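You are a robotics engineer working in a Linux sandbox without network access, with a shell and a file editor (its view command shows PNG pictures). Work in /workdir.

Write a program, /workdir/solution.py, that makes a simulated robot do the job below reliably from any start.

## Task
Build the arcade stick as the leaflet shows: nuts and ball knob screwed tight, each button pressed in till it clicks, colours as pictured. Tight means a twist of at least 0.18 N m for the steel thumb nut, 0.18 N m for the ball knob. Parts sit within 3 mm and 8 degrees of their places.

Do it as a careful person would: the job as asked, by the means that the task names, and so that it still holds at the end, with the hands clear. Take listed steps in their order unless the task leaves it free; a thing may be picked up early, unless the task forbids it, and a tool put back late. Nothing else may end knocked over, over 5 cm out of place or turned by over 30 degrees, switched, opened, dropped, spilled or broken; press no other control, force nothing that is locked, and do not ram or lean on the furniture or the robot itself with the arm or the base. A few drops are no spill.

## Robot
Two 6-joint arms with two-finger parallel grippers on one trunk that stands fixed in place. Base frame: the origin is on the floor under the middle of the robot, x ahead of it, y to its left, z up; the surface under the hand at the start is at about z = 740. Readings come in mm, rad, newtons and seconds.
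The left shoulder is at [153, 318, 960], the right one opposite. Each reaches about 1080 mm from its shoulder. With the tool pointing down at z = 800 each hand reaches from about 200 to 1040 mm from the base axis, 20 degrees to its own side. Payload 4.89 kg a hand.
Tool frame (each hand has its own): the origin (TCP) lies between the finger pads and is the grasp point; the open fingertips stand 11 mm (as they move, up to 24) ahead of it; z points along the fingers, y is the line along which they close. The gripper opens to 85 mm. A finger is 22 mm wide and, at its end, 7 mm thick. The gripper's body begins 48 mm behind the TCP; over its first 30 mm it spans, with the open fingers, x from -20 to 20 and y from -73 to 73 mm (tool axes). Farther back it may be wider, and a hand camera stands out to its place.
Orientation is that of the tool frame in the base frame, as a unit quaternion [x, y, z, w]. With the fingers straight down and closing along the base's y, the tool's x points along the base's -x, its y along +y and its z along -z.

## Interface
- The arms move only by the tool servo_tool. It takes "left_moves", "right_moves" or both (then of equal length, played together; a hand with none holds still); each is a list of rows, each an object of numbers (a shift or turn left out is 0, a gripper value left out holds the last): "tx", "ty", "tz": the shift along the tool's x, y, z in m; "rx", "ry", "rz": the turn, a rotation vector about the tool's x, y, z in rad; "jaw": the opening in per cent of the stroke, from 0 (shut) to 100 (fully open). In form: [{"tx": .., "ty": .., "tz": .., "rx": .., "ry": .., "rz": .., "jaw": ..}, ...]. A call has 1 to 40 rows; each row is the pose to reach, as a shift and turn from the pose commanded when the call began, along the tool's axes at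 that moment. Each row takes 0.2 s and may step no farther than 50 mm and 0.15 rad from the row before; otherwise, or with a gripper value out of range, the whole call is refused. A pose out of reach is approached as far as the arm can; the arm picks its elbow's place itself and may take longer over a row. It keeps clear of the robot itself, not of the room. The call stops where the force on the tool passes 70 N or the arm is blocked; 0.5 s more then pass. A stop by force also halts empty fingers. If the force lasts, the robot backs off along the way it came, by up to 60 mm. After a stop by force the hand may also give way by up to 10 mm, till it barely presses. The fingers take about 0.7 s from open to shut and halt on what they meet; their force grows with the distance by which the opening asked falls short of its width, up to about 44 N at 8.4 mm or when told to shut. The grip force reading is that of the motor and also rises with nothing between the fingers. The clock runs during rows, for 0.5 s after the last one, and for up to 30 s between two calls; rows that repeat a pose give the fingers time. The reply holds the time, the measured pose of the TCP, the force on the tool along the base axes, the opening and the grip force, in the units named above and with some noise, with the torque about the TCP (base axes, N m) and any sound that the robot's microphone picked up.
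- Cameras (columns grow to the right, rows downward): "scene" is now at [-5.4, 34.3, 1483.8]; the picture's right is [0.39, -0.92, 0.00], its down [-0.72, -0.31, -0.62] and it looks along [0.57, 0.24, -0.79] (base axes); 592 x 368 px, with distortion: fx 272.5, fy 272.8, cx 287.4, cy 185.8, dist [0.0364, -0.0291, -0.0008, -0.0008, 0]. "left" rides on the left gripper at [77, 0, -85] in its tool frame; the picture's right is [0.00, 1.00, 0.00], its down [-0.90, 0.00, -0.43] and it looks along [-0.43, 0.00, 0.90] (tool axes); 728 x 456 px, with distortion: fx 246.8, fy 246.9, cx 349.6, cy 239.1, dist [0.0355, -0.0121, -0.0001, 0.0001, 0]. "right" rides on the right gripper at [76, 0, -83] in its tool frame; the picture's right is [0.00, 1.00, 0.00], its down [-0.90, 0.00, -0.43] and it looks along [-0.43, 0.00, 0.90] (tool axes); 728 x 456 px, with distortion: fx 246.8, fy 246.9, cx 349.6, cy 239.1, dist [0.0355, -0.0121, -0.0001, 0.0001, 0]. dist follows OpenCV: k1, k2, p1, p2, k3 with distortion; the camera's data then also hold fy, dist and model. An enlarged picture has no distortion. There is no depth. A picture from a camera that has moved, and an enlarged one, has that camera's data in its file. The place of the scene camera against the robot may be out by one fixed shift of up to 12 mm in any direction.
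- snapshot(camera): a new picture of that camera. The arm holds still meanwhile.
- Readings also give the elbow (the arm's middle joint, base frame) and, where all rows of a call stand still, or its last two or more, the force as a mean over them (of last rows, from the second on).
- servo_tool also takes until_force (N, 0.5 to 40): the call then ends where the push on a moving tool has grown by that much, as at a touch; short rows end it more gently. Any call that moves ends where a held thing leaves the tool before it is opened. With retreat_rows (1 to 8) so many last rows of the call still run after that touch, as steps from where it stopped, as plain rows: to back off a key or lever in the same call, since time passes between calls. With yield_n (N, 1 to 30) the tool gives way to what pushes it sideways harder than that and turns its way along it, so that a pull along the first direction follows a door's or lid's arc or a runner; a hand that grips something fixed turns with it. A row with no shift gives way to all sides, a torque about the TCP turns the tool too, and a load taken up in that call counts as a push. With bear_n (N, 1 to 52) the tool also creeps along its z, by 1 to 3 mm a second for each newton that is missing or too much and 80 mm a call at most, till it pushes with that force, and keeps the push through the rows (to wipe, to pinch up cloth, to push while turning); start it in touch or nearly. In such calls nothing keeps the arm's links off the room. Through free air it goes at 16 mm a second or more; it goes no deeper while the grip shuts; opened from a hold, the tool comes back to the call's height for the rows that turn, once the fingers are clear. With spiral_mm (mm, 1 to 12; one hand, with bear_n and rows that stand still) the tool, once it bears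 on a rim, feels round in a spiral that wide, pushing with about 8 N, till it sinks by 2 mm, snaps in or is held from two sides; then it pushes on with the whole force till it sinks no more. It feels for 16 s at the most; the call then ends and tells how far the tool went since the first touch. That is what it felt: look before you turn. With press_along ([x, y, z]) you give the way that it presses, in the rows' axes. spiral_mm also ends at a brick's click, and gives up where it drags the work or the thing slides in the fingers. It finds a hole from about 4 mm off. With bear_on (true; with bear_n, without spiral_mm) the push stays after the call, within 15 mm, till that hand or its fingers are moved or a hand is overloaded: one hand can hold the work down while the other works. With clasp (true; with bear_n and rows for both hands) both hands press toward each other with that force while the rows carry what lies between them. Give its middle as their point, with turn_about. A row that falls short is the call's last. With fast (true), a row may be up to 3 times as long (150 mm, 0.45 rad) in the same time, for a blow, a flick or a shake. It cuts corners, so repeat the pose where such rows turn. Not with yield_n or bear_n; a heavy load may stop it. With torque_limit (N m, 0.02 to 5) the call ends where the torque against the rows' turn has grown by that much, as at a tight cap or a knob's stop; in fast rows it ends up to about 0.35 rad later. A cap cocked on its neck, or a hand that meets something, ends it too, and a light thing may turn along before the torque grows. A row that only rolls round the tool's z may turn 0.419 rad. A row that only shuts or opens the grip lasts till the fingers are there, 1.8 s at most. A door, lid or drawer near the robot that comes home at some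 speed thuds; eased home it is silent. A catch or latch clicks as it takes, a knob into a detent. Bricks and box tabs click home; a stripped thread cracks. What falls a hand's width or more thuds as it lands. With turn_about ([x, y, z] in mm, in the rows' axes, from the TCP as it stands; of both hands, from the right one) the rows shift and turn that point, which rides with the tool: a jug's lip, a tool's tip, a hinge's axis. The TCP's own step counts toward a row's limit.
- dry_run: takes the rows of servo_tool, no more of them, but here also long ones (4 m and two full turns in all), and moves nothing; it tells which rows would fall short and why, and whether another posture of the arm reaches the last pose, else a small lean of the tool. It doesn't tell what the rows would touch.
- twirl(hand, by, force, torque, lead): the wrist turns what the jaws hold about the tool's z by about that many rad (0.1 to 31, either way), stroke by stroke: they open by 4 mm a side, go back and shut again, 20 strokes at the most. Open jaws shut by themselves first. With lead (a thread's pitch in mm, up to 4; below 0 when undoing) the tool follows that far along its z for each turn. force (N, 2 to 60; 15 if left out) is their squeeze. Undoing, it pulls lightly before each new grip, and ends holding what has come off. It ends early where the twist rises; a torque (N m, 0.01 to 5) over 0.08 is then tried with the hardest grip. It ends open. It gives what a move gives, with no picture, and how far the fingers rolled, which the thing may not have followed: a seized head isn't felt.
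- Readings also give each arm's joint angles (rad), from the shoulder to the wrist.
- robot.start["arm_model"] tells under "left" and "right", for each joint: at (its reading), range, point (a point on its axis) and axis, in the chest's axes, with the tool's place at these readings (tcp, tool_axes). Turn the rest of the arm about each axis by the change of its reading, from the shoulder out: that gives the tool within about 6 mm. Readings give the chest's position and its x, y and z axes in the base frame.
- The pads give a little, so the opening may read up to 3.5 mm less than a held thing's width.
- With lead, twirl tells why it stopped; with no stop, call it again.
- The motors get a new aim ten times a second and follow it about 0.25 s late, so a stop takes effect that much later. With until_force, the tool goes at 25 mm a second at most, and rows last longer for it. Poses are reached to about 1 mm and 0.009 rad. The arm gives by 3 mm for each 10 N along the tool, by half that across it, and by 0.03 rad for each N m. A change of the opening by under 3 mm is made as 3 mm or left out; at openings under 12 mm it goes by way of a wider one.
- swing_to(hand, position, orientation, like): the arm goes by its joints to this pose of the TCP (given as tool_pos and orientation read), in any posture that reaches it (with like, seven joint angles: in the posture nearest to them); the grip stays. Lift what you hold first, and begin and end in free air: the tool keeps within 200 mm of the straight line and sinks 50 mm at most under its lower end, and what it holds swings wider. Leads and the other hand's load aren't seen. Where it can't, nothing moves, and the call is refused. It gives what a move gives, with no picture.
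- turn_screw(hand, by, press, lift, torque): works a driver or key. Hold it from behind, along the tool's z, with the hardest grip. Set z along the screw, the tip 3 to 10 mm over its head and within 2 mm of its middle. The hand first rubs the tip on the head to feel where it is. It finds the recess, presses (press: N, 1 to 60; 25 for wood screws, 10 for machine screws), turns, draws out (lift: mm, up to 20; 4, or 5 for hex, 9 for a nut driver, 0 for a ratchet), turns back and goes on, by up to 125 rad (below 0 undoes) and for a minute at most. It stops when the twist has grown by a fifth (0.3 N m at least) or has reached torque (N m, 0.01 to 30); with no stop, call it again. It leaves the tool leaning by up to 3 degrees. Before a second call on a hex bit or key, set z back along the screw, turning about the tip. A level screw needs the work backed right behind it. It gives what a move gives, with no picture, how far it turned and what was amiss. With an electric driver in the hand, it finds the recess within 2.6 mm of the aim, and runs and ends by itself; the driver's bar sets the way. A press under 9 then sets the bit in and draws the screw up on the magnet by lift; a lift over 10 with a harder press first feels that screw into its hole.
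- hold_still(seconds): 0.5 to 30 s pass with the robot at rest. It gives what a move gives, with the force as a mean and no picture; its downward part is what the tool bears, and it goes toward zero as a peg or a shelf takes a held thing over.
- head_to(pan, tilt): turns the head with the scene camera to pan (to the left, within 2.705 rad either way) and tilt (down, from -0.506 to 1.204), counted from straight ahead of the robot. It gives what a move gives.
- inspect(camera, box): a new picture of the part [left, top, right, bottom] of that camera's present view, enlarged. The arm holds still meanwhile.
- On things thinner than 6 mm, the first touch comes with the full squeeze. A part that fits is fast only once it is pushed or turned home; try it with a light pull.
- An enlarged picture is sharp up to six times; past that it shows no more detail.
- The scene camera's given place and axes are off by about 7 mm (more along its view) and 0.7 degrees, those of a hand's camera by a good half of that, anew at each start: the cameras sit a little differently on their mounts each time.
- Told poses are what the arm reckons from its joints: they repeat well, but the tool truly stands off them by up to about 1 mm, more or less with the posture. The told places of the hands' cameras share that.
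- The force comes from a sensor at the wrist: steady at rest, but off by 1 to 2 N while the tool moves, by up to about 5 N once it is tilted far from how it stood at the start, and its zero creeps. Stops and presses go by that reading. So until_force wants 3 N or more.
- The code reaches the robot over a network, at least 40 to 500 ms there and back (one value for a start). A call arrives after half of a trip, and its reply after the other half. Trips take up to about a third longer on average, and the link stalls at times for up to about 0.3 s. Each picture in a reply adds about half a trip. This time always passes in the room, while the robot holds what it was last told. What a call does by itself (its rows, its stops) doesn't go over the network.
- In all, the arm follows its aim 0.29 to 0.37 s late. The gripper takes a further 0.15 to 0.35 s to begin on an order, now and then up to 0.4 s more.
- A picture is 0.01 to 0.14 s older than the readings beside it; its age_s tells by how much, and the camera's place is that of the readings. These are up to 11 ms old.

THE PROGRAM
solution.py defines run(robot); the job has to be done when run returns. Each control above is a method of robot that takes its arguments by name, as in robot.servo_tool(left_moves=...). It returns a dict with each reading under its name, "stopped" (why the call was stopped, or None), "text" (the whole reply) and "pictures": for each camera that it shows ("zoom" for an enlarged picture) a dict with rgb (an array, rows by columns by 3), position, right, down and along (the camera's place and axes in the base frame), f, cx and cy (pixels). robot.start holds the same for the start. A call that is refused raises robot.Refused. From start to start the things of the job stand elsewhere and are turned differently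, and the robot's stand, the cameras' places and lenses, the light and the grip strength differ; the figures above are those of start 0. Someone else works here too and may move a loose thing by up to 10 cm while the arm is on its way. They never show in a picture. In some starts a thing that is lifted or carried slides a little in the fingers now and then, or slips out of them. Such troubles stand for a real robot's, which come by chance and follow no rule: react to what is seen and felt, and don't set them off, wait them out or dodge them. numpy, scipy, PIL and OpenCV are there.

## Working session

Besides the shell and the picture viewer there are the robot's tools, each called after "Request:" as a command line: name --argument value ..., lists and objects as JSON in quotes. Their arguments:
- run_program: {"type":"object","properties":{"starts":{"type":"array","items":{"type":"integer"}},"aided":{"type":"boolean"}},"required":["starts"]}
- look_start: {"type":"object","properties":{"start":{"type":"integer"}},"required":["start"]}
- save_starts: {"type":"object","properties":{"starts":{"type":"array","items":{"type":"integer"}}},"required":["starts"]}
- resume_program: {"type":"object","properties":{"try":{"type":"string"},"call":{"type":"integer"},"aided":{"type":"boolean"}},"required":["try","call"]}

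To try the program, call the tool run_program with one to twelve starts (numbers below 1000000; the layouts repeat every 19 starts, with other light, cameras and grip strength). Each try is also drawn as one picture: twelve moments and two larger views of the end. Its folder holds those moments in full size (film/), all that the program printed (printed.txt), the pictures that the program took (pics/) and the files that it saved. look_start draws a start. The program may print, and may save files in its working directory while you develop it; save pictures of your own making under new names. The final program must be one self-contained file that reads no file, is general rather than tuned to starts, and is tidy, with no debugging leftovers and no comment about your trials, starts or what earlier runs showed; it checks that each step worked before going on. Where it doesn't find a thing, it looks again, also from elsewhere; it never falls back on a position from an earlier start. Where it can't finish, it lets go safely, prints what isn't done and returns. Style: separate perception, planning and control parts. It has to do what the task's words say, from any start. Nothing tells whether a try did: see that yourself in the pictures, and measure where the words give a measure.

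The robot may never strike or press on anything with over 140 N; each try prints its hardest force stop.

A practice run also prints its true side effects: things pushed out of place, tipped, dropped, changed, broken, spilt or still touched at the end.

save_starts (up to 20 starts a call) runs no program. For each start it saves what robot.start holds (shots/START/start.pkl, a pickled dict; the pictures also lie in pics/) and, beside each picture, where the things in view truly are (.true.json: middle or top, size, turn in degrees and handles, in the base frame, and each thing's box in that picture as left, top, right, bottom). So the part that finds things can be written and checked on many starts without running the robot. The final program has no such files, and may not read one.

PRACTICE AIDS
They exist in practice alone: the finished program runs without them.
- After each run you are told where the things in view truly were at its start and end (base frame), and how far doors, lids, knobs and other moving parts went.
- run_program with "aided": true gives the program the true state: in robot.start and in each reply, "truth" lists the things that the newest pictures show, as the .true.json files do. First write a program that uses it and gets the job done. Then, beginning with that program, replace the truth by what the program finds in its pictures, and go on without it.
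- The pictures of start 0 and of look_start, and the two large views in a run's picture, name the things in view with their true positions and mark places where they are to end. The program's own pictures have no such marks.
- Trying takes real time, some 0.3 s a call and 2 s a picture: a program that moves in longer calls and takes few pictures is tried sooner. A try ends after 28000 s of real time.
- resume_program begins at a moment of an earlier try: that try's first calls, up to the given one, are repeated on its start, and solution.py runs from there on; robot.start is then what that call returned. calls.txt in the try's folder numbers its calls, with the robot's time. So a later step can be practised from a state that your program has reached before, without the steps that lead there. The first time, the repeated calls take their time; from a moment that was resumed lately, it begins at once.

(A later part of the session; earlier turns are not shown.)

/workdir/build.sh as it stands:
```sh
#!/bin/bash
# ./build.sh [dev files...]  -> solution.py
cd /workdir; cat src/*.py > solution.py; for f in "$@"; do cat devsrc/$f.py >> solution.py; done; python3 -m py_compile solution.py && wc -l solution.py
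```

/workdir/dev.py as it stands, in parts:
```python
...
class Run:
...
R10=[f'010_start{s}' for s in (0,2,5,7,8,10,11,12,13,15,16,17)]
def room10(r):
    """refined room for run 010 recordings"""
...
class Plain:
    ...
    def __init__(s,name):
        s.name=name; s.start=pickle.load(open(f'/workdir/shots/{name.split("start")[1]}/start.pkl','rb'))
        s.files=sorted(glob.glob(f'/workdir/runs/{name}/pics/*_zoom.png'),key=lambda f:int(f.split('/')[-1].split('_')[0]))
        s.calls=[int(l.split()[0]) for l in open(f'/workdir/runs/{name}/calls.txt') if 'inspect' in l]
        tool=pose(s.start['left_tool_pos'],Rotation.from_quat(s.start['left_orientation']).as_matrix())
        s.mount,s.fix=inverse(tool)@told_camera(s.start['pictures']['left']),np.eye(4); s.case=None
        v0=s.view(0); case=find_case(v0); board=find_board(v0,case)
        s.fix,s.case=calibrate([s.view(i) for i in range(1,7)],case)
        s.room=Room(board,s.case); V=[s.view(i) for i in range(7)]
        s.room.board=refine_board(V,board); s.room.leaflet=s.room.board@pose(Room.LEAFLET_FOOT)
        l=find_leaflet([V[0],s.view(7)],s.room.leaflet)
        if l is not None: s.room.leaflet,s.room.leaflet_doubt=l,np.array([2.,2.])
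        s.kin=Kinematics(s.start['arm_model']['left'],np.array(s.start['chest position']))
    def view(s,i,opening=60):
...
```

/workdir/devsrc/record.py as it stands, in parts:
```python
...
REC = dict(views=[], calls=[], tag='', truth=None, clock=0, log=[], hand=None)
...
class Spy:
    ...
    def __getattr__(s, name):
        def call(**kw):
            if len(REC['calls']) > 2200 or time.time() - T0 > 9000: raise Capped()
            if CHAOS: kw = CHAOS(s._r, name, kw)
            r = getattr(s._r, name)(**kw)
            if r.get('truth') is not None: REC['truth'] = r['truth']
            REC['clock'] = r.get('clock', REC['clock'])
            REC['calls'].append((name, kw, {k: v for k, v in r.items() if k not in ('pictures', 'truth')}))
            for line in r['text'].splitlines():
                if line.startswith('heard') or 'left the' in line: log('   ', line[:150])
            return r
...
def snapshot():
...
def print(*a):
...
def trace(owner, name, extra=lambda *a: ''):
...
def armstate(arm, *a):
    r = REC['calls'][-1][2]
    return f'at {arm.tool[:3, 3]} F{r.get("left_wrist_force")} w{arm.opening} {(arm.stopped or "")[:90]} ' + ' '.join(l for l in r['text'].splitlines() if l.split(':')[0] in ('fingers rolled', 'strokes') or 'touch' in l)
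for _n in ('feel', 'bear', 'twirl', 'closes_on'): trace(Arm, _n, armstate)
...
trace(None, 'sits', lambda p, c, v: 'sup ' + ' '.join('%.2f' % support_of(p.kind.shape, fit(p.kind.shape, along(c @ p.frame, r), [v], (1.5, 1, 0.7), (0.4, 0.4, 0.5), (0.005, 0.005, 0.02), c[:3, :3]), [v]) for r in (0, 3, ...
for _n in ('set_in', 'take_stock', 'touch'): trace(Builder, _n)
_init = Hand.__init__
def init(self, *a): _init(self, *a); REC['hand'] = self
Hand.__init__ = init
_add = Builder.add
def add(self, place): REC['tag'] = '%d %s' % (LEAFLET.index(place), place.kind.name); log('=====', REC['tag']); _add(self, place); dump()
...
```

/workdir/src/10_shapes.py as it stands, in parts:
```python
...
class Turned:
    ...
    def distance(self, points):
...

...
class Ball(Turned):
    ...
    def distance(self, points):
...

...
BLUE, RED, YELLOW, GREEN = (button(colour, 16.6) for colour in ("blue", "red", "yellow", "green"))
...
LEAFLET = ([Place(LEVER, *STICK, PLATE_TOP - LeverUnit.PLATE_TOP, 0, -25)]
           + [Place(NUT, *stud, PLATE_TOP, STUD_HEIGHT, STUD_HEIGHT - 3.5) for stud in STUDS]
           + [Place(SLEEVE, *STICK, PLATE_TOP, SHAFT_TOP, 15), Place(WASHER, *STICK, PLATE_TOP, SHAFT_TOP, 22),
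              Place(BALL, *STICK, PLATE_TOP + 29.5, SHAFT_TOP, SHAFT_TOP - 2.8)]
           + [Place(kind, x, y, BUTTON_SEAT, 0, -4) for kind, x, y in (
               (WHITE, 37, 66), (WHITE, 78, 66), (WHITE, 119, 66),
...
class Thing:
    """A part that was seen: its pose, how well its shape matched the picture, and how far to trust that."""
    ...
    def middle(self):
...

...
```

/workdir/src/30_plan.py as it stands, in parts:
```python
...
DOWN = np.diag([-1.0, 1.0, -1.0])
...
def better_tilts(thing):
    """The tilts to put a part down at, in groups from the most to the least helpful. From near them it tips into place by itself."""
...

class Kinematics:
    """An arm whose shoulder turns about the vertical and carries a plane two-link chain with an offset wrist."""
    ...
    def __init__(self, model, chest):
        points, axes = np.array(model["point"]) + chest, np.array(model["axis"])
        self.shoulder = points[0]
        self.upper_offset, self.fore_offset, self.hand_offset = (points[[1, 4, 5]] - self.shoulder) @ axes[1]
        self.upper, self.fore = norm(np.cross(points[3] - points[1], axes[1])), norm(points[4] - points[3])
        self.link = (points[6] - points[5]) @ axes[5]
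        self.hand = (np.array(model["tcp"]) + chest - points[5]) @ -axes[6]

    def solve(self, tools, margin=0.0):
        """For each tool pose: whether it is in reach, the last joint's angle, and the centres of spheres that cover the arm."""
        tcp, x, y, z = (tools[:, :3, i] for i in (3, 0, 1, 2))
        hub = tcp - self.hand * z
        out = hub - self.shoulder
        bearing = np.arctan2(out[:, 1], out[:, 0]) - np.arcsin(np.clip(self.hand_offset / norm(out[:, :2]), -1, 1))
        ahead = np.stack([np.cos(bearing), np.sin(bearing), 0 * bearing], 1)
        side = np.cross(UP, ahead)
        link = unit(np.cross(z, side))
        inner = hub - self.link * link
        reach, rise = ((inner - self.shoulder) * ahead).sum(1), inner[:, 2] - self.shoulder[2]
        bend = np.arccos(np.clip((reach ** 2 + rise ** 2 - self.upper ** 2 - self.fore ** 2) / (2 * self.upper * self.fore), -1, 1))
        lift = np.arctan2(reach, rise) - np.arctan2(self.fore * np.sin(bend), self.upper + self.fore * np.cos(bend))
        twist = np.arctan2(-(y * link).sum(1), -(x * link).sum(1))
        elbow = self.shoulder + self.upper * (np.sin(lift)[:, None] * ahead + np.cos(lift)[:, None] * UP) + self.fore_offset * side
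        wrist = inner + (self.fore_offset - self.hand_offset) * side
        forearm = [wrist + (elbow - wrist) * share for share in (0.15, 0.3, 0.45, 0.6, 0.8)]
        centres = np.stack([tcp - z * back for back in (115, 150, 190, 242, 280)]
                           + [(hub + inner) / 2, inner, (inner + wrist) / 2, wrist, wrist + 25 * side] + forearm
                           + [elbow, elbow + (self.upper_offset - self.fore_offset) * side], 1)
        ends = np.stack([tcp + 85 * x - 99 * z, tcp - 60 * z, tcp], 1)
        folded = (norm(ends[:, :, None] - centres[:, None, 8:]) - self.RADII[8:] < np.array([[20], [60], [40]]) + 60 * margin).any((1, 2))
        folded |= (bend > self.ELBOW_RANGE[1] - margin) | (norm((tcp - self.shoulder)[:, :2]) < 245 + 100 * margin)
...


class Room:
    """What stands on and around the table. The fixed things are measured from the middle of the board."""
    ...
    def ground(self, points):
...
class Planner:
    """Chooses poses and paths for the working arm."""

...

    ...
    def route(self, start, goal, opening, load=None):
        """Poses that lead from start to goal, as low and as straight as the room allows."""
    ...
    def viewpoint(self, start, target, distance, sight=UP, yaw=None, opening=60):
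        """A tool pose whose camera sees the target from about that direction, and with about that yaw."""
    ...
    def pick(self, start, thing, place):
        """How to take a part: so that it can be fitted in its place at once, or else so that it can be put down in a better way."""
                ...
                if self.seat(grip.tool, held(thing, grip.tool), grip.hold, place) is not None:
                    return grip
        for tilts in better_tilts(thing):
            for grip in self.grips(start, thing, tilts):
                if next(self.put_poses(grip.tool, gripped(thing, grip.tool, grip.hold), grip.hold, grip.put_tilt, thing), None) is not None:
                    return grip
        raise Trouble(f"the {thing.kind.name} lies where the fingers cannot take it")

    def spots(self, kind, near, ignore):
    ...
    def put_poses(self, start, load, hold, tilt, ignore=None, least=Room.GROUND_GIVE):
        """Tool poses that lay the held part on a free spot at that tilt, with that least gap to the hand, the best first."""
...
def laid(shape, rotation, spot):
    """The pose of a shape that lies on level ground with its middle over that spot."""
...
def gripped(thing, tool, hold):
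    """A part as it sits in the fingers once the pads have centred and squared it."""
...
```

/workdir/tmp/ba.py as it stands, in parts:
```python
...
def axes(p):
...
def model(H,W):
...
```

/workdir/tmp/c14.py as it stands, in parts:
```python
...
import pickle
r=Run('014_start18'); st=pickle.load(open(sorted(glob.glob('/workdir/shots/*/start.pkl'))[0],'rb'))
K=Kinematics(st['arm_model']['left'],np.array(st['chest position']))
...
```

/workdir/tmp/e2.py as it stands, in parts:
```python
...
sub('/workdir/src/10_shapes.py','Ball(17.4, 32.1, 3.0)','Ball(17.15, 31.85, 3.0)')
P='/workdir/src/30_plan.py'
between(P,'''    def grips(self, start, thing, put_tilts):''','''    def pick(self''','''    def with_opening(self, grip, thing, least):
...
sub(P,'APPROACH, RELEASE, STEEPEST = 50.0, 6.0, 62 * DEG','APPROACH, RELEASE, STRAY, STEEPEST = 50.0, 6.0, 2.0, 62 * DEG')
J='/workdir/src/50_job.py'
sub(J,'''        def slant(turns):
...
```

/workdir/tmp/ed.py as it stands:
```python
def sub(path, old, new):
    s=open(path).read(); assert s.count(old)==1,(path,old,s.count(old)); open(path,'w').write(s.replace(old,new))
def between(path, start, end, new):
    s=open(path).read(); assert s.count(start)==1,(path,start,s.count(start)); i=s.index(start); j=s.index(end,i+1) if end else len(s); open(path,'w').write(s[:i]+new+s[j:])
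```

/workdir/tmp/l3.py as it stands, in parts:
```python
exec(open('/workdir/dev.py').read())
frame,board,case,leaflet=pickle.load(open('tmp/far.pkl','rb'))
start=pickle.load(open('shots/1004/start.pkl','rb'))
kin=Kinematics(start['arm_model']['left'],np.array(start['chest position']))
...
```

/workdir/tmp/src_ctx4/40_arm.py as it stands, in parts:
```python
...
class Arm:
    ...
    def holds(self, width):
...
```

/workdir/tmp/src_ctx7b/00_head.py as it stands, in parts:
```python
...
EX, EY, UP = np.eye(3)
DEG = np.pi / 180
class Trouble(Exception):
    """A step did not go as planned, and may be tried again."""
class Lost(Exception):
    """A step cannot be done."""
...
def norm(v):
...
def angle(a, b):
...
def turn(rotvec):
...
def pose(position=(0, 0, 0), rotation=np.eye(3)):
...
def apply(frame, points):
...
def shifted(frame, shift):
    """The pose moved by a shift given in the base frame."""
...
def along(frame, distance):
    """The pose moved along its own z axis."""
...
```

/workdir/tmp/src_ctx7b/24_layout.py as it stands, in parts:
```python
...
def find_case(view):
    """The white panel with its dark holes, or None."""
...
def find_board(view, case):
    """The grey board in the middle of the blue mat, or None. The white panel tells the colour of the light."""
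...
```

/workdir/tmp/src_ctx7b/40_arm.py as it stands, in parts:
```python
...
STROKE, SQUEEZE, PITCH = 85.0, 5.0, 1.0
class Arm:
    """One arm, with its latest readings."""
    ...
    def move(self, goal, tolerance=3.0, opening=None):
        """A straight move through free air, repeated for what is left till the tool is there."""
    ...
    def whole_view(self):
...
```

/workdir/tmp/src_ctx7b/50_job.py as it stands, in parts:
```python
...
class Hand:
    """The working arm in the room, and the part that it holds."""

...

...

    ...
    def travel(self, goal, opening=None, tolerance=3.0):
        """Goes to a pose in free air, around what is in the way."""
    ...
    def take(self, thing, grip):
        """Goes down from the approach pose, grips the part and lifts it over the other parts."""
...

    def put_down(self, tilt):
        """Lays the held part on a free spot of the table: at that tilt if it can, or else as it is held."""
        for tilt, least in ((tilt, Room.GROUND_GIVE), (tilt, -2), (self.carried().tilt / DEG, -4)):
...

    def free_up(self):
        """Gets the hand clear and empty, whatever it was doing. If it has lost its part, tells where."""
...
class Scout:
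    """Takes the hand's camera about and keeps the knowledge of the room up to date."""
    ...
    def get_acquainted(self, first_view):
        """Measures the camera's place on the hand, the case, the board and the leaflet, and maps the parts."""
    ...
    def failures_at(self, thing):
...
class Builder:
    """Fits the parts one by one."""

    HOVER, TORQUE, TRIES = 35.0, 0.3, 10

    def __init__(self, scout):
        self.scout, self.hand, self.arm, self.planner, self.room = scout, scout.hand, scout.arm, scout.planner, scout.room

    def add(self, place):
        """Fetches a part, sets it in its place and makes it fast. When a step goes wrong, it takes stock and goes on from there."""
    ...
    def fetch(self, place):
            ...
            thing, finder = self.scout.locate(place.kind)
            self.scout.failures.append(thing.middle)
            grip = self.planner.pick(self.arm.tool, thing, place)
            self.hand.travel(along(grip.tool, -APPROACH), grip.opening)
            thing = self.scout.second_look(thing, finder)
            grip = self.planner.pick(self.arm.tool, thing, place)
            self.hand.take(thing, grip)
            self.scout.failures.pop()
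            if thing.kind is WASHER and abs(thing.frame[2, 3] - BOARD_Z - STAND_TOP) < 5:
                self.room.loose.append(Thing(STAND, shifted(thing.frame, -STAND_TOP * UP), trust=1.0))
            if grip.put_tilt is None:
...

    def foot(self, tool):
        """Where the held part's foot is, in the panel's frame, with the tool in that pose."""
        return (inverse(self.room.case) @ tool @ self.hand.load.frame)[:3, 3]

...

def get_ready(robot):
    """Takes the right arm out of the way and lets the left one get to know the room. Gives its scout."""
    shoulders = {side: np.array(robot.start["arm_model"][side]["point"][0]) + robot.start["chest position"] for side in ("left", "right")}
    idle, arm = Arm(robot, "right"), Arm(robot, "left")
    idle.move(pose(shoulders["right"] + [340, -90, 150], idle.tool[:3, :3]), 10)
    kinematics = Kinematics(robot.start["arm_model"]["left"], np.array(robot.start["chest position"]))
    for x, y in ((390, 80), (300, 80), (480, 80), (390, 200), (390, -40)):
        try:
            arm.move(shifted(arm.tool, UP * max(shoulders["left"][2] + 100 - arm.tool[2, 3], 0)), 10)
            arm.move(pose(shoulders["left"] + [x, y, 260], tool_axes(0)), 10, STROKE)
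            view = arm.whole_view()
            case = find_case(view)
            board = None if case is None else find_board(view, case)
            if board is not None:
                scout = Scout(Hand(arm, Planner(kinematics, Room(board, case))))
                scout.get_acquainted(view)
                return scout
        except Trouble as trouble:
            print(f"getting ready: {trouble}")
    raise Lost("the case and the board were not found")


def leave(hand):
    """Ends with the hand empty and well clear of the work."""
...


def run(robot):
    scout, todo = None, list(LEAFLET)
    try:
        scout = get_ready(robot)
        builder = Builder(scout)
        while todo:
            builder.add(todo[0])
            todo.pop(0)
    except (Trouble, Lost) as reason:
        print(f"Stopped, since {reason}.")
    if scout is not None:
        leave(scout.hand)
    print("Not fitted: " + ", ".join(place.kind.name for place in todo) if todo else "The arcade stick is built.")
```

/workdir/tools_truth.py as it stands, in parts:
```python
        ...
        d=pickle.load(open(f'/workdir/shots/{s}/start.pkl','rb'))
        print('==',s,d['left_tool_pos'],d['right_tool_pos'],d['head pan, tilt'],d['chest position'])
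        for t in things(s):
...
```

View /workdir/tmp/a.png

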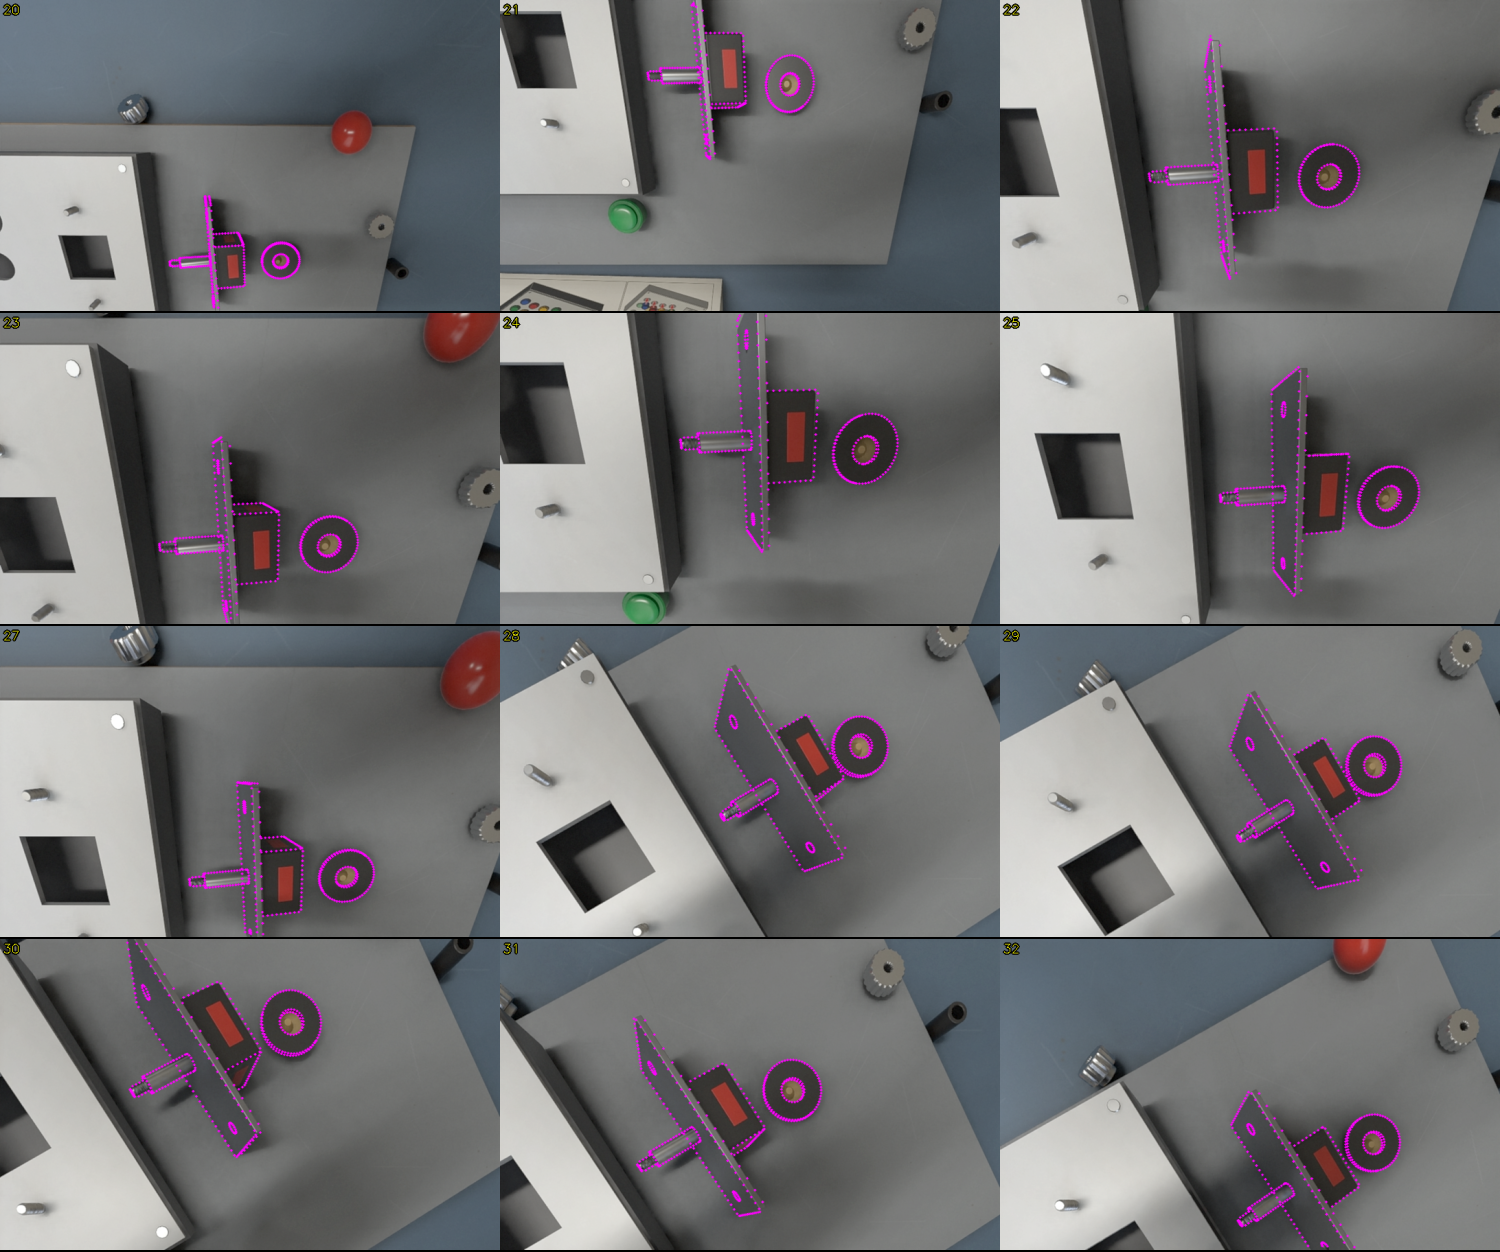

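```bash
cd /workdir && python3 - <<'E'
import sys; sys.path.insert(0,'tmp')
from ed import *
p='src/30_plan.py'
sub(p,'''                    return grip
        for tilts in better_tilts(thing):
''','''                    return grip
        return self.pick_to_move(start, thing)

    def pick_to_move(self, start, thing):
        """How to take a part so that it can be put down on a free spot, and as near to upright as may be."""
        for tilts in better_tilts(thing):
''')
sub(p,'''    """Chooses poses and paths for the working arm."""''','''    """Chooses poses and paths for one arm."""''')
sub(p,'''        self.link = (points[6] - points[5]) @ axes[5]
''','''        self.link = (points[6] - points[5]) @ axes[5]
        self.rest = pose(self.shoulder + [340, np.copysign(90, self.shoulder[1]), 150], DOWN)
''')
p='src/50_job.py'
sub(p,'''    """The working arm in the room, and the part that it holds."""''','''    """An arm in the room, and the part that it holds."""''')
sub(p,'''    def put_down(self, tilt):
''','''    def stand_by(self):
        """Leaves the table to the other hand."""
        self.travel(self.planner.kinematics.rest, self.OPEN, 10)

    def put_down(self, tilt):
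''')
sub(p,'''    """Fits the parts one by one."""

    HOVER, TORQUE, TRIES = 35.0, 0.3, 10

    def __init__(self, scout):
        self.scout, self.hand, self.arm, self.planner, self.room = scout, scout.hand, scout.arm, scout.planner, scout.room
''','''    """Fits the parts one by one with the scout's hand. The other hand helps out with parts that lie on its side of the table."""

    HOVER, TORQUE, TRIES, HELPER_SIDE = 35.0, 0.3, 10, 150.0

    def __init__(self, scout, helper):
        self.scout, self.helper = scout, helper
        self.hand, self.arm, self.planner, self.room = scout.hand, scout.arm, scout.planner, scout.room
''')
sub(p,'''            self.scout.failures.append(thing.middle)
            grip = self.planner.pick(self.arm.tool, thing, place)
''','''            self.scout.failures.append(thing.middle)
            try:
                grip = self.planner.pick(self.arm.tool, thing, place)
            except Trouble:
                if thing.middle[1] > self.HELPER_SIDE or self.scout.failures_at(thing) < 2:
                    raise
                self.have_brought(thing)
                continue
''')
sub(p,'''    def foot(self, tool):
''','''    def have_brought(self, thing):
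        """Lets the other hand move a part that this one cannot take."""
        helper = self.helper
        grip = helper.planner.pick_to_move(helper.arm.tool, thing)
        self.hand.stand_by()
        try:
            helper.take(thing, grip)
            helper.put_down(grip.put_tilt)
        finally:
            helper.free_up()
            helper.stand_by()

    def foot(self, tool):
''')
between(p,'def get_ready(robot):','def leave(hand):','''def get_ready(robot):
    """Takes the right arm out of the way and lets the left one get to know the room. Gives the builder."""
    left, right = (Kinematics(robot.start["arm_model"][side], np.array(robot.start["chest position"])) for side in ("left", "right"))
    arm, other_arm = Arm(robot, "left"), Arm(robot, "right")
    other_arm.move(right.rest, 10)
    for x, y in ((390, 80), (300, 80), (480, 80), (390, 200), (390, -40)):
        try:
            arm.move(shifted(arm.tool, UP * max(left.shoulder[2] + 100 - arm.tool[2, 3], 0)), 10)
            arm.move(pose(left.shoulder + [x, y, 260], DOWN), 10, STROKE)
            view = arm.whole_view()
            case = find_case(view)
            board = None if case is None else find_board(view, case)
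            if board is not None:
                room = Room(board, case)
                scout = Scout(Hand(arm, Planner(left, room)))
                scout.get_acquainted(view)
                return Builder(scout, Hand(other_arm, Planner(right, room)))
        except Trouble as trouble:
            print(f"getting ready: {trouble}")
    raise Lost("the case and the board were not found")


''')
between(p,'def run(robot):','',"""def run(robot):
    builder, todo = None, list(LEAFLET)
    try:
        builder = get_ready(robot)
        while todo:
            builder.add(todo[0])
            todo.pop(0)
    except (Trouble, Lost) as reason:
        print(f"Stopped, since {reason}.")
    if builder is not None:
        leave(builder.hand)
    print("Not fitted: " + ", ".join(place.kind.name for place in todo) if todo else "The arcade stick is built.")
""")
E
cat > tmp/l4.py <<'E'
exec(open('/workdir/dev.py').read())
frame,board,case,leaflet=pickle.load(open('tmp/far.pkl','rb'))
for f in sorted(glob.glob('shots/*/start.pkl'))[:40]:
    s=pickle.load(open(f,'rb')); k=Kinematics(s['arm_model']['right'],np.array(s['chest position']))
    T=pose(s['right_tool_pos'],Rotation.from_quat(s['right_orientation']).as_matrix()); ok,tw,c=k.solve(np.array([T,k.rest]))
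    print(f.split('/')[1],ok,tw,s['right_joint angles'][-1],np.array(s['right_tool_pos']),s['right_orientation'],c[0,-2]-s['right_elbow'])
start=pickle.load(open('shots/1004/start.pkl','rb'))
L,R=(Kinematics(start['arm_model'][x],np.array(start['chest position'])) for x in ('left','right'))
print([(k.shoulder,k.upper_offset,k.fore_offset,k.hand_offset,k.link,k.hand) for k in (L,R)])
room=Room(board,case); room.leaflet,room.leaflet_doubt=leaflet,np.array([2.,2.]); pl=Planner(R,room)
thing=Thing(RED,frame); room.loose=[thing]
g=pl.pick_to_move(R.rest,thing); print(g.tool,g.cost,g.put_tilt,g.hold,angle(g.tool[:3,2],-UP)/DEG)
print(len(pl.route(R.rest,along(g.tool,-50),g.opening)))
load=gripped(thing,g.tool,g.hold); room.loose=[]
print(next(pl.put_poses(shifted(g.tool,60*UP),load,g.hold,g.put_tilt)))
E
python3 tmp/l4.py
```

```text
0 [ True False] [-0.49  0.65] 0.489 [ 560.9   -1.5 1050.2] [0.0, 1.0, 0.0, 0.001] [ 235.51  124.94 -322.91]
1 [ True False] [-0.46  0.65] 0.459 [ 560.3  -23.3 1049.6] [0.0, 1.0, 0.0, 0.001] [ 248.41  122.38 -313.35]
10 [ True False] [-0.53  0.65] 0.531 [ 473.8  -21.6 1110.6] [0.0, 1.0, 0.0, 0.0] [ 270.96  159.49 -233.34]
1003 [ True False] [-0.43  0.65] 0.426 [ 558.7  -46.6 1021. ] [0.0, 1.0, 0.0, 0.001] [ 262.13  118.69 -323.91]
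1004 [ True False] [-0.52  0.65] 0.522 [ 560.5   21.4 1090.5] [0.0, 1.0, 0.0, 0.001] [ 220.54  125.76 -305.99]
1009 [ True False] [-0.53  0.65] 0.531 [ 560.5   29.1 1084.9] [0.0, 1.0, 0.001, 0.001] [ 217.16  126.82 -315.35]
11 [ True False] [-0.51  0.65] 0.51 [ 560.6   14.  1060.7] [0.0, 1.0, 0.0, 0.001] [ 226.16  126.74 -323.99]
12 [ True False] [-0.4   0.65] 0.4 [ 557.1  -64.5 1054.3] [0.0, 1.0, 0.0, 0.0] [ 273.36  115.55 -291.84]
13 [ True False] [-0.48  0.65] 0.478 [ 560.4   -8.8 1032.2] [0.0, 1.0, 0.0, 0.001] [ 239.3   123.9  -332.81]
14 [ True False] [-0.41  0.65] 0.414 [ 558.5  -54.6 1077.2] [0.0, 1.0, 0.001, 0.0] [ 265.76  117.51 -280.31]
15 [ True False] [-0.37  0.65] 0.37 [ 554.3  -84.2 1089.1] [0.0, 1.0, 0.0, 0.0] [ 282.29  109.75 -260.38]
16 [ True False] [-0.45  0.65] 0.449 [ 559.6  -30.7 1057.5] [0.0, 1.0, 0.0, 0.0] [ 253.22  121.44 -303.64]
17 [ True False] [-0.62  0.65] 0.614 [ 473.1   36.1 1088.1] [0.0, 1.0, 0.0, 0.0] [ 237.78  167.6  -270.65]
18 [ True False] [-0.66  0.65] 0.663 [ 469.3   70.7 1089.1] [-0.001, 1.0, 0.0, 0.001] [ 216.35  169.09 -284.93]
2 [ True False] [-0.6   0.65] 0.595 [ 554.7   77.5 1040. ] [0.0, 1.0, 0.0, 0.0] [ 185.58  126.2  -391.4 ]
3 [ True False] [-0.5   0.65] 0.496 [ 560.6    2.7 1019.2] [0.0, 1.0, 0.0, 0.0] [ 230.51  125.12 -348.53]
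4 [ True False] [-0.61  0.65] 0.609 [ 473.1   31.6 1097.4] [0.0, 1.0, 0.0, 0.0] [ 239.62  166.6  -262.42]
5 [ True False] [-0.5   0.65] 0.499 [ 560.7    4.7 1072.9] [0.0, 1.0, 0.0, 0.001] [ 231.28  125.79 -309.86]
6 [ True False] [-0.62  0.65] 0.623 [ 472.5   41.6 1078. ] [0.0, 1.0, 0.0, 0.0] [ 234.82  169.12 -280.13]
7 [ True False] [-0.5   0.65] 0.499 [ 472.4  -42.4 1116.9] [0.0, 1.0, 0.0, 0.001] [ 283.77  154.45 -221.37]
8 [ True False] [-0.35  0.65] 0.346 [ 550.3 -101.9 1103.2] [0.001, 1.0, 0.0, 0.001] [ 291.53  104.21 -243.91]
9 [ True False] [-0.5   0.65] 0.501 [ 560.7    5.9 1031.5] [0.0, 1.0, 0.0, 0.0] [ 229.76  125.19 -341.01]
[(array([ 60.1, 419.9, 959.9]), np.float64(-138.01643999999996), np.float64(-7.008840000000055), np.float64(-134.01096), np.float64(99.95683999999997), np.float64(242.08256999999992)), (array([  60.1, -420.1,  959.9]), np.float64(138.0129), np.float64(6.930200000000008), np.float64(133.966), np.float64(-99.98787999999998), np.float64(-241.97563999999994))]Traceback (most recent call last):
  File "/workdir/tmp/l4.py", line 12, in <module>
    g=pl.pick_to_move(R.rest,thing); print(g.tool,g.cost,g.put_tilt,g.hold,angle(g.tool[:3,2],-UP)/DEG)
  File "/workdir/src/30_plan.py", line 345, in pick_to_move
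    raise Trouble(f"the {thing.kind.name} lies where the fingers cannot take it")
Trouble: the red button lies where the fingers cannot take it
```

```bash
cd /workdir && python3 - <<'E'
import pickle,numpy as np
np.set_printoptions(precision=2,suppress=True,linewidth=170)
s=pickle.load(open('shots/1004/start.pkl','rb'))
for side in ('left','right'):
    m=s['arm_model'][side]; print(side,s[side+'_tool_pos'],s[side+'_orientation'],s[side+'_elbow'])
    for a,r,p,x in zip(m['at'],m['range'],m['point'],m['axis']): print('  ',round(a,3),np.array(r),np.array(p),np.array(x))
    print(m['tcp'],m['tool_axes'])
E
```

```text
left [420.7, 472.4, 1040.8] [-0.001, 1.0, 0.0, 0.0] [-63.1, 341.0, 1359.1]
   -0.521 [-2.97  2.97] [ 60. 420.   0.] [ 0.  0. -1.]
   -0.35 [-1.66  1.95] [128.7 300.3   0. ] [-0.5   0.87  0.  ]
   0.0 [0. 0.] [128.7 300.3   0. ] [0. 0. 0.]
   2.116 [0.03 2.86] [-62.9 341.3 399.2] [-0.5   0.87  0.  ]
   1.766 [-1.15  4.76] [270.5 532.8 323.1] [ 0.5  -0.87  0.  ]
   1.57 [-2.97  2.97] [333.8 422.7 323.1] [ 0.87  0.5  -0.  ]
   -0.52 [-3.05  3.05] [420.5 472.4 223.1] [-0.  0.  1.]
[420.6, 472.4, 81.0] [[-1.0, -0.0014, -0.0002], [-0.0014, 1.0, -0.0007], [0.0002, -0.0007, -1.0]]
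right [560.5, 21.4, 1090.5] [0.0, 1.0, 0.0, 0.001] [197.0, -333.0, 1353.0]
   0.521 [-2.97  2.97] [  60. -420.    0.] [0. 0. 1.]
   0.391 [-1.66  1.95] [  -8.7 -300.3    0. ] [-0.5   0.87  0.  ]
   0.0 [0. 0.] [  -8.7 -300.3    0. ] [0. 0. 0.]
   1.232 [0.03 2.86] [ 197.  -333.3  392.9] [-0.5   0.87  0.  ]
   1.625 [-1.15  4.76] [ 536.6 -138.6  372.3] [ 0.5  -0.87  0.  ]
   1.571 [-2.97  2.97] [473.4 -28.4 372.3] [-0.87 -0.5  -0.  ]
   0.521 [-3.05  3.05] [560.3  21.4 272.5] [ 0.  0. -1.]
[560.6, 21.4, 130.5] [[-1.0, 0.0004, -0.0019], [0.0004, 1.0, 0.0002], [0.0019, 0.0002, -1.0]]
```

```bash
cd /workdir && python3 - <<'E'
import sys; sys.path.insert(0,'tmp')
from ed import *
p='src/30_plan.py'
sub(p,'''        self.link = (points[6] - points[5]) @ axes[5]
''','''        self.link = abs((points[6] - points[5]) @ axes[5])
''')
sub(p,'''        self.rest = pose(self.shoulder + [340, np.copysign(90, self.shoulder[1]), 150], DOWN)
        self.hand = (np.array(model["tcp"]) + chest - points[5]) @ -axes[6]
''','''        self.hand = abs((np.array(model["tcp"]) + chest - points[5]) @ axes[6])
        self.rest = pose(self.shoulder + [340, np.copysign(90, self.shoulder[1]), 150], DOWN)
''')
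sub(p,"wrist, wrist + 25 * side]","wrist, wrist + 0.2 * (wrist - inner)]")
E
python3 tmp/l4.py | tail -18
```

```text
2 [ True  True] [-0.6   0.65] 0.595 [ 554.7   77.5 1040. ] [0.0, 1.0, 0.0, 0.0] [-0.26  0.11 -0.29]
3 [ True  True] [-0.5   0.65] 0.496 [ 560.6    2.7 1019.2] [0.0, 1.0, 0.0, 0.0] [-0.18  0.54 -0.12]
4 [ True  True] [-0.61  0.65] 0.609 [ 473.1   31.6 1097.4] [0.0, 1.0, 0.0, 0.0] [ 0.3  -0.34  0.23]
5 [ True  True] [-0.5   0.65] 0.499 [ 560.7    4.7 1072.9] [0.0, 1.0, 0.0, 0.001] [-0.29  0.15 -0.24]
6 [ True  True] [-0.62  0.65] 0.623 [ 472.5   41.6 1078. ] [0.0, 1.0, 0.0, 0.0] [-0.28 -0.02 -0.15]
7 [ True  True] [-0.5   0.65] 0.499 [ 472.4  -42.4 1116.9] [0.0, 1.0, 0.0, 0.001] [-0.33 -0.3   0.12]
8 [ True  True] [-0.35  0.65] 0.346 [ 550.3 -101.9 1103.2] [0.001, 1.0, 0.0, 0.001] [-0.28 -0.18 -0.28]
9 [ True  True] [-0.5   0.65] 0.501 [ 560.7    5.9 1031.5] [0.0, 1.0, 0.0, 0.0] [-0.15 -0.26 -0.16]
[(array([ 60.1, 419.9, 959.9]), np.float64(-138.01643999999996), np.float64(-7.008840000000055), np.float64(-134.01096), np.float64(99.95683999999997), np.float64(242.08256999999992)), (array([  60.1, -420.1,  959.9]), np.float64(138.0129), np.float64(6.930200000000008), np.float64(133.966), np.float64(99.98787999999998), np.float64(241.97563999999994))]
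[[  -0.54   -0.71    0.45 1007.19]
 [  -0.54    0.71    0.45  -49.71]
 [  -0.64   -0.     -0.77  773.7 ]
 [   0.      0.      0.      1.  ]] 1.8084321263366085 15 Hold(width=33.2, height=21.4, depth=7, span=1, endwise=False) 39.9996969524837
18
[[  -0.78   -0.5     0.37  586.42]
 [  -0.45    0.87    0.21 -149.21]
 [  -0.42    0.     -0.91  778.76]
 [   0.      0.      0.      1.  ]]
```

```bash
cd /workdir && cat > tmp/l5.py <<'E'
import os,sys; os.environ['OPENBLAS_NUM_THREADS']='1'
exec(open('/workdir/dev.py').read())
from multiprocessing import Pool
from collections import Counter
def job(a):
    n,seed=a; rng=np.random.default_rng(seed); r=Run(n); room=room10(r)
    st=pickle.load(open(f'shots/{n[9:]}/start.pkl','rb'))
    L,R=(Planner(Kinematics(st['arm_model'][x],np.array(st['chest position'])),room) for x in ('left','right')); out=[]
    for _ in range(14):
        tilt=rng.choice([0,0,84]); q=rng.uniform([-300,-560],[300,560])
        if abs(q[0])<150 and abs(q[1])<400: continue
        p=apply(room.board,[*q,0]); p[2]=room.ground(p)
        t=Thing(RED,laid(RED.shape,turn(UP*rng.uniform(0,7))@turn(EY*tilt*DEG),p),1,1,1); room.loose=[]
        if room.distance(t.hull,ground=False).min()<1 or np.ptp(room.ground(t.hull)): continue
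        room.loose=[t]; res='none'
        try: L.viewpoint(L.kinematics.rest,t.middle,220)
        except Trouble: out.append(('unseen',tilt,q.round(),p[:2].round())); continue
        try: L.pick(L.kinematics.rest,t,LEAFLET[10]); res='left'
        except Trouble:
            try:
                g=R.pick_to_move(R.kinematics.rest,t); R.route(R.kinematics.rest,along(g.tool,-50),g.opening); res='right'
            except Trouble as e: pass
        out.append((res,tilt,q.round(),p[:2].round()))
    return out
with Pool(2) as p: R=[x for o in p.map(job,[(R10[i%12],i) for i in range(60)],1) for x in o]
for x in sorted(R,key=lambda x:(x[0],x[3][1])):
    if x[0]!='left': print(x)
print(Counter(x[:2] for x in R))
E
timeout 560 python3 tmp/l5.py | sed 's/np.int64//g; s/array//g'
```

```text
('none', (84), ([ 263., -546.]), ([ 953., -152.]))
('none', (84), ([ 257., -361.]), ([1048.,  -17.]))
('none', (0), ([ 260., -443.]), ([1052.,    2.]))
('none', (0), ([ 228., -288.]), ([1017.,    5.]))
('none', (0), ([ 256., -253.]), ([1047.,   93.]))
('none', (84), ([ 287., -222.]), ([1078.,  124.]))
('none', (84), ([ 292., -203.]), ([1033.,  140.]))
('none', (0), ([ 266., -200.]), ([1056.,  245.]))
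('none', (84), ([280., 170.]), ([1071.,  514.]))
('none', (84), ([293., 545.]), ([1033.,  835.]))
('none', (84), ([ 73., 551.]), ([863., 844.]))
('none', (0), ([221., 559.]), ([1011.,  852.]))
('none', (0), ([240., 516.]), ([1032.,  860.]))
('none', (0), ([275., 543.]), ([1067.,  887.]))
('none', (84), ([115., 558.]), ([ 898., 1002.]))
('right', (84), ([ 251., -530.]), ([ 989., -240.]))
('right', (84), ([ 132., -512.]), ([ 921., -219.]))
('right', (0), ([ 243., -550.]), ([ 984., -207.]))
('right', (84), ([ 260., -465.]), ([1049., -172.]))
('right', (84), ([ 254., -460.]), ([ 992., -169.]))
('right', (84), ([ 220., -502.]), ([ 961., -159.]))
('right', (0), ([ 268., -484.]), ([1060., -138.]))
('right', (0), ([ 251., -467.]), ([ 992., -123.]))
('right', (0), ([ 207., -403.]), ([ 996., -110.]))
('right', (84), ([ 228., -488.]), ([1020.,  -43.]))
('right', (0), ([ 277., -379.]), ([1018.,  -36.]))
('right', (0), ([ 282., -378.]), ([1022.,  -35.]))
('right', (0), ([ 223., -288.]), ([1012.,    5.]))
('unseen', (0), ([ 290., -488.]), ([1080., -144.]))
Counter({('left', (0)): 245, ('left', (84)): 131, ('none', (84)): 8, ('none', (0)): 7, ('right', (0)): 7, ('right', (84)): 6, ('unseen', (0)): 1})
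```

```bash
cd /workdir && python3 - <<'E'
import sys; sys.path.insert(0,'tmp')
from ed import *
p='devsrc/record.py'
sub(p,"def init(self, *a): _init(self, *a); REC['hand'] = self","def init(self, *a):\n    _init(self, *a)\n    if self.arm.side == 'left': REC['hand'] = self")
sub(p,'''F{r.get("left_wrist_force")}''','''F{r.get(arm.side + "_wrist_force")}''')
sub(p,"for _n in ('set_in', 'take_stock', 'touch'): trace(Builder, _n)","for _n in ('set_in', 'take_stock', 'touch', 'have_brought'): trace(Builder, _n)\ntrace(Planner, 'pick_to_move')")
sub(p,"if line.startswith('heard') or 'left the' in line:","if line.startswith('heard') or 'left the' in line or 'passed its limit' in line:")
E
cat > devsrc/first.py <<'E'


# ---------------- development: only the first part ----------------
def _run(robot):
    b = get_ready(robot); b.add(LEAFLET[0]); leave(b.hand)
E
cat > devsrc/helper.py <<'E'


# ---------------- development: let the right hand bring all buttons from its side ----------------
PUT = []
_pick = Planner.pick
def pick(self, start, thing, place):
    if thing.middle[1] < 130 and all(norm((thing.middle - p)[:2]) > 45 for p in PUT): raise Trouble('FORCED')
    return _pick(self, start, thing, place)
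Planner.pick = pick
_release = Hand.release
def release(self, spare):
    t = _release(self, spare); PUT.append(t.middle); return t
Hand.release = release
def _run(robot):
    b = get_ready(robot)
    for place in LEAFLET[6:]: b.add(place)
    leave(b.hand)
E
./build.sh record first
```

```text
2255 solution.py
```

Request:
resume_program --try "017_start1009" --call 47 --aided true

```text
start 1009: the program ran to its end; ended at 97 s after 0 calls; force stops 0; side effects: none; picture: runs/019_start1009/film.png
truly, at the start (base frame, mm): arcade stick case middle [611.0, 394.0, 785.0], turned -90.0 degrees; lever unit middle [753.0, 716.0, 788.0], turned 4.0 degrees; shaft sleeve middle [633.0, 804.0, 755.0], turned 82.0 degrees; dust washer middle [621.0, 669.0, 765.0], turned -90.0 degrees; steel thumb nut middle [480.0, 533.0, 752.0], turned -57.0 degrees; steel thumb nut middle [583.0, 773.0, 759.0], turned -99.0 degrees; ball knob middle [498.0, 729.0, 768.0], turned 37.0 degrees; blue arcade button middle [594.0, 69.0, 766.0], turned 165.0 degrees; red arcade button middle [451.0, 319.0, 754.0], turned -10.0 degrees; yellow arcade button middle [740.0, -40.0, 754.0], turned 6.0 degrees; green arcade button middle [519.0, 104.0, 766.0], turned -119.0 degrees; green arcade button middle [731.0, 516.0, 766.0], turned -159.0 degrees; yellow arcade button middle [468.0, 121.0, 754.0], turned -17.0 degrees; red arcade button middle [528.0, 213.0, 766.0], turned -88.0 degrees; blue arcade button middle [474.0, -17.0, 754.0], turned 129.0 degrees; small white button middle [586.0, 180.0, 766.0], turned -95.0 degrees
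truly, at the end (base frame, mm): arcade stick case middle [611.0, 394.0, 785.0], turned -90.0 degrees; lever unit middle [617.0, 595.0, 780.0], turned 92.0 degrees; shaft sleeve middle [633.0, 804.0, 755.0], turned 82.0 degrees; dust washer middle [621.0, 673.0, 765.0], turned -93.0 degrees; steel thumb nut middle [480.0, 533.0, 752.0], turned -57.0 degrees; steel thumb nut middle [583.0, 773.0, 759.0], turned -98.0 degrees; ball knob middle [498.0, 729.0, 768.0], turned 37.0 degrees; blue arcade button middle [594.0, 69.0, 766.0], turned 165.0 degrees; red arcade button middle [451.0, 319.0, 754.0], turned -10.0 degrees; yellow arcade button middle [740.0, -40.0, 754.0], turned 6.0 degrees; green arcade button middle [519.0, 104.0, 766.0], turned -119.0 degrees; green arcade button middle [731.0, 516.0, 766.0], turned -159.0 degrees; yellow arcade button middle [468.0, 121.0, 754.0], turned -17.0 degrees; red arcade button middle [528.0, 213.0, 766.0], turned -88.0 degrees; blue arcade button middle [474.0, -17.0, 754.0], turned 129.0 degrees; small white button middle [586.0, 180.0, 766.0], turned -95.0 degrees
[0 s c0 p0] PRINT FAILED KeyError('left')
[0 s c0 p0] PRINT end None
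```

```bash
cd /workdir && cat > devsrc/resumed.py <<'E'


# ---------------- development: a resumed start has no hand pictures ----------------
_run_fresh = _run
def _run(robot):
    robot.start = dict(robot.start, pictures={s: robot._r.snapshot(camera=s)['pictures'][s] for s in ('left', 'right')})
    _run_fresh(robot)
E
./build.sh record first resumed
```

```text
2262 solution.py
```

Request:
resume_program --try "017_start1009" --call 47

```text
start 1009: the program ran to its end; ended at 235 s after 70 calls; force stops 0; side effects: none; picture: runs/020_start1009/film.png
truly, at the start (base frame, mm): arcade stick case middle [611.0, 394.0, 785.0], turned -90.0 degrees; lever unit middle [753.0, 716.0, 788.0], turned 4.0 degrees; shaft sleeve middle [633.0, 804.0, 755.0], turned 82.0 degrees; dust washer middle [621.0, 669.0, 765.0], turned -90.0 degrees; steel thumb nut middle [480.0, 533.0, 752.0], turned -57.0 degrees; steel thumb nut middle [583.0, 773.0, 759.0], turned -99.0 degrees; ball knob middle [498.0, 729.0, 768.0], turned 37.0 degrees; blue arcade button middle [594.0, 69.0, 766.0], turned 165.0 degrees; red arcade button middle [451.0, 319.0, 754.0], turned -10.0 degrees; yellow arcade button middle [740.0, -40.0, 754.0], turned 6.0 degrees; green arcade button middle [519.0, 104.0, 766.0], turned -119.0 degrees; green arcade button middle [731.0, 516.0, 766.0], turned -159.0 degrees; yellow arcade button middle [468.0, 121.0, 754.0], turned -17.0 degrees; red arcade button middle [528.0, 213.0, 766.0], turned -88.0 degrees; blue arcade button middle [474.0, -17.0, 754.0], turned 129.0 degrees; small white button middle [586.0, 180.0, 766.0], turned -95.0 degrees
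truly, at the end (base frame, mm): arcade stick case middle [611.0, 394.0, 785.0], turned -90.0 degrees; lever unit middle [606.0, 486.0, 810.0], turned -90.0 degrees; shaft sleeve middle [633.0, 804.0, 755.0], turned 82.0 degrees; dust washer middle [621.0, 673.0, 765.0], turned -93.0 degrees; steel thumb nut middle [480.0, 533.0, 752.0], turned -57.0 degrees; steel thumb nut middle [583.0, 773.0, 759.0], turned -98.0 degrees; ball knob middle [498.0, 729.0, 768.0], turned 37.0 degrees; blue arcade button middle [594.0, 69.0, 766.0], turned 165.0 degrees; red arcade button middle [451.0, 319.0, 754.0], turned -10.0 degrees; yellow arcade button middle [740.0, -40.0, 754.0], turned 6.0 degrees; green arcade button middle [519.0, 104.0, 766.0], turned -119.0 degrees; green arcade button middle [731.0, 516.0, 766.0], turned -159.0 degrees; yellow arcade button middle [468.0, 121.0, 754.0], turned -17.0 degrees; red arcade button middle [528.0, 213.0, 766.0], turned -88.0 degrees; blue arcade button middle [474.0, -17.0, 754.0], turned 129.0 degrees; small white button middle [586.0, 180.0, 766.0], turned -95.0 degrees
[234 s c68 p23] PRINT end 1
```

```bash
cd /workdir && cut -c1-250 runs/020_start1009/log.txt; ./build.sh record helper
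```

```text
[163 s c33 p15] survey ((-200 -500) (200 480))  -> None lever0 thumb2 shaft3 dust 1 ball 1 white3 blue 2 red b2 yello2 green1 somet1 cpu 17.3
[163 s c33 p15] ===== 0 lever unit
[169 s c35 p16] examine (<something [729.3 540.2 768. ] t0 s0.00 tr0.00> [-0.  0.  1.])  -> (. (<green button [729.8 516.1 766.4] t0 s0.87 tr0.88> <shaft sleeve [636.9 638.1 759.5] t89 s0.51 tr0.50>))  cpu 2.5
[173 s c37 p17] examine (<shaft sleeve [631.9 604.9 765.2] t62 s0.62 tr0.00> [-0.  0.  1.])  -> (. (<lever unit [616.2 600.4 780. ] t79 s0.67 tr0.64> <dust washer [620.3 671.6 765.3] t0 s0.93 tr0.94>))  cpu 1.2
[173 s c37 p17] locate (lever unit)  -> (<lever unit [616.2 600.4 780. ] t79 s0.67 tr0.64> .)  cpu 3.7
[173 s c37 p17] pick_to_move ([677.8 605.8 898.6] <lever unit [616.2 600.4 780. ] t79 s0.67 tr0.64>)  -> <grip w9.8 o26 lean29 c1.5 put15>  
[173 s c37 p17] pick ([677.8 605.8 898.6] <lever unit [616.2 600.4 780. ] t79 s0.67 tr0.64> <place lever unit -92.00 -5.00>)  -> <grip w9.8 o26 lean29 c1.5 put15>  
[179 s c39 p18] second_look (<lever unit [616.2 600.4 780. ] t79 s0.67 tr0.64> .)  -> <lever unit [616.4 600.2 778.9] t79 s0.71 tr0.64>  cpu 1.3
[179 s c39 p18] pick_to_move ([618.  549.5 837.5] <lever unit [616.4 600.2 778.9] t79 s0.71 tr0.64>)  -> <grip w9.8 o26 lean29 c1.3 put15>  
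[179 s c39 p18] pick ([618.  549.5 837.5] <lever unit [616.4 600.2 778.9] t79 s0.71 tr0.64> <place lever unit -92.00 -5.00>)  -> <grip w9.8 o26 lean29 c1.3 put15>  
[186 s c41 p18] feel ([617.4 574.7 793.5] 5)  -> 0.30 at [617.5 574.5 793.7] F[-0.9, 0.2, 0.2] w26.0   
[188 s c42 p18] closes_on (9.80 9.80)  -> True at [617.6 574.5 793.7] F[-0.8, 0.4, 0.5] w8.7   
[189 s c43 p18] take (<lever unit [616.4 600.2 778.9] t79 s0.71 tr0.64> <grip w9.8 o26 lean29 c1.3 put15>)  -> None  
[196 s c45 p18] feel ([378.2 833.6 810.3] 4)  -> 0.55 at [378.7 833.9 810.2] F[0.8, -0.3, -2.5] w8.7   
[199 s c46 p18] feel ([378.2 833.6 801.3] 3) {'step': 1.0} -> 1.69 at [377.9 833.2 802.9] F[1.2, 0.3, -0.6] w8.7 stopped in row 9 (left hand): the force on the tool changed by as much as was asked; the c  
[202 s c48 p18] put_down (15)  -> None  
[204 s c50 p19] examine (<lever unit [380.5 834.4 773.4] t15 s0.00 tr0.00> [-0.  0.  1.])  -> (. (<lever unit [377.6 837.3 769.9] t0 s0.80 tr0.78>))  
[204 s c50 p19] locate (lever unit)  -> (<lever unit [377.6 837.3 769.9] t0 s0.80 tr0.78> .)  
[204 s c50 p19] pick ([408.1 806.1 955.3] <lever unit [377.6 837.3 769.9] t0 s0.80 tr0.78> <place lever unit -92.00 -5.00>)  -> <grip w9.8 o26 lean0 c0.1 putNone>  
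[206 s c52 p20] second_look (<lever unit [377.6 837.3 769.9] t0 s0.80 tr0.78> .)  -> <lever unit [377.6 837.1 770. ] t0 s0.78 tr0.78>  
[206 s c52 p20] pick ([376.9 836.6 852.9] <lever unit [377.6 837.1 770. ] t0 s0.78 tr0.78> <place lever unit -92.00 -5.00>)  -> <grip w9.8 o26 lean0 c0.0 putNone>  
[211 s c54 p20] feel ([377.6 837.1 802.2] 5)  -> 0.41 at [377.8 837.3 801.9] F[-0.4, 0.4, 0.1] w26.0   
[213 s c55 p20] closes_on (9.80 9.80)  -> True at [377.9 837.3 801.9] F[-0.3, 0.2, 0.2] w8.7   
[214 s c56 p20] take (<lever unit [377.6 837.1 770. ] t0 s0.78 tr0.78> <grip w9.8 o26 lean0 c0.0 putNone>)  -> None  
[219 s c58 p21] fit_in_fingers (<lever unit [ 0.2 -0.  31.9] t180 s0.00 tr0.00> .)  -> <lever unit [ 0.   0.1 37.2] t179 s0.69 tr0.00>  
[219 s c59 p22] track_case (.)  -> True [610.05, 393.84, 799.6] yaw -90.08 tilt 0.27 sup 0.94 
[227 s c63 p22] feel ([605.2 485.3 839.3] 10) {'step': 1.5} -> 0.82 at [605.1 485.5 840.1] F[-0.7, -0.2, -1.7] w8.7   
[229 s c65 p22] set_in (<place lever unit -92.00 -5.00>)  -> <place lever unit -92.00 -5.00>  
[229 s c66 p23] sits (<place lever unit -92.00 -5.00> [610.1 393.8 799.6] .)  -> True sup 0.70 0.43 0.32 
[229 s c66 p23] sees_in_place (<place lever unit -92.00 -5.00>)  -> True  
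[233 s c67 p23] feel ([604.5 483.9 924.6] 20)  -> 0.68 at [604.5 484.4 925.1] F[-0.3, 0.2, 0.0] w16.1   
[233 s c67 p23] free_up ()  -> None  
[234 s c68 p23] PRINT end 1
2267 solution.py
```

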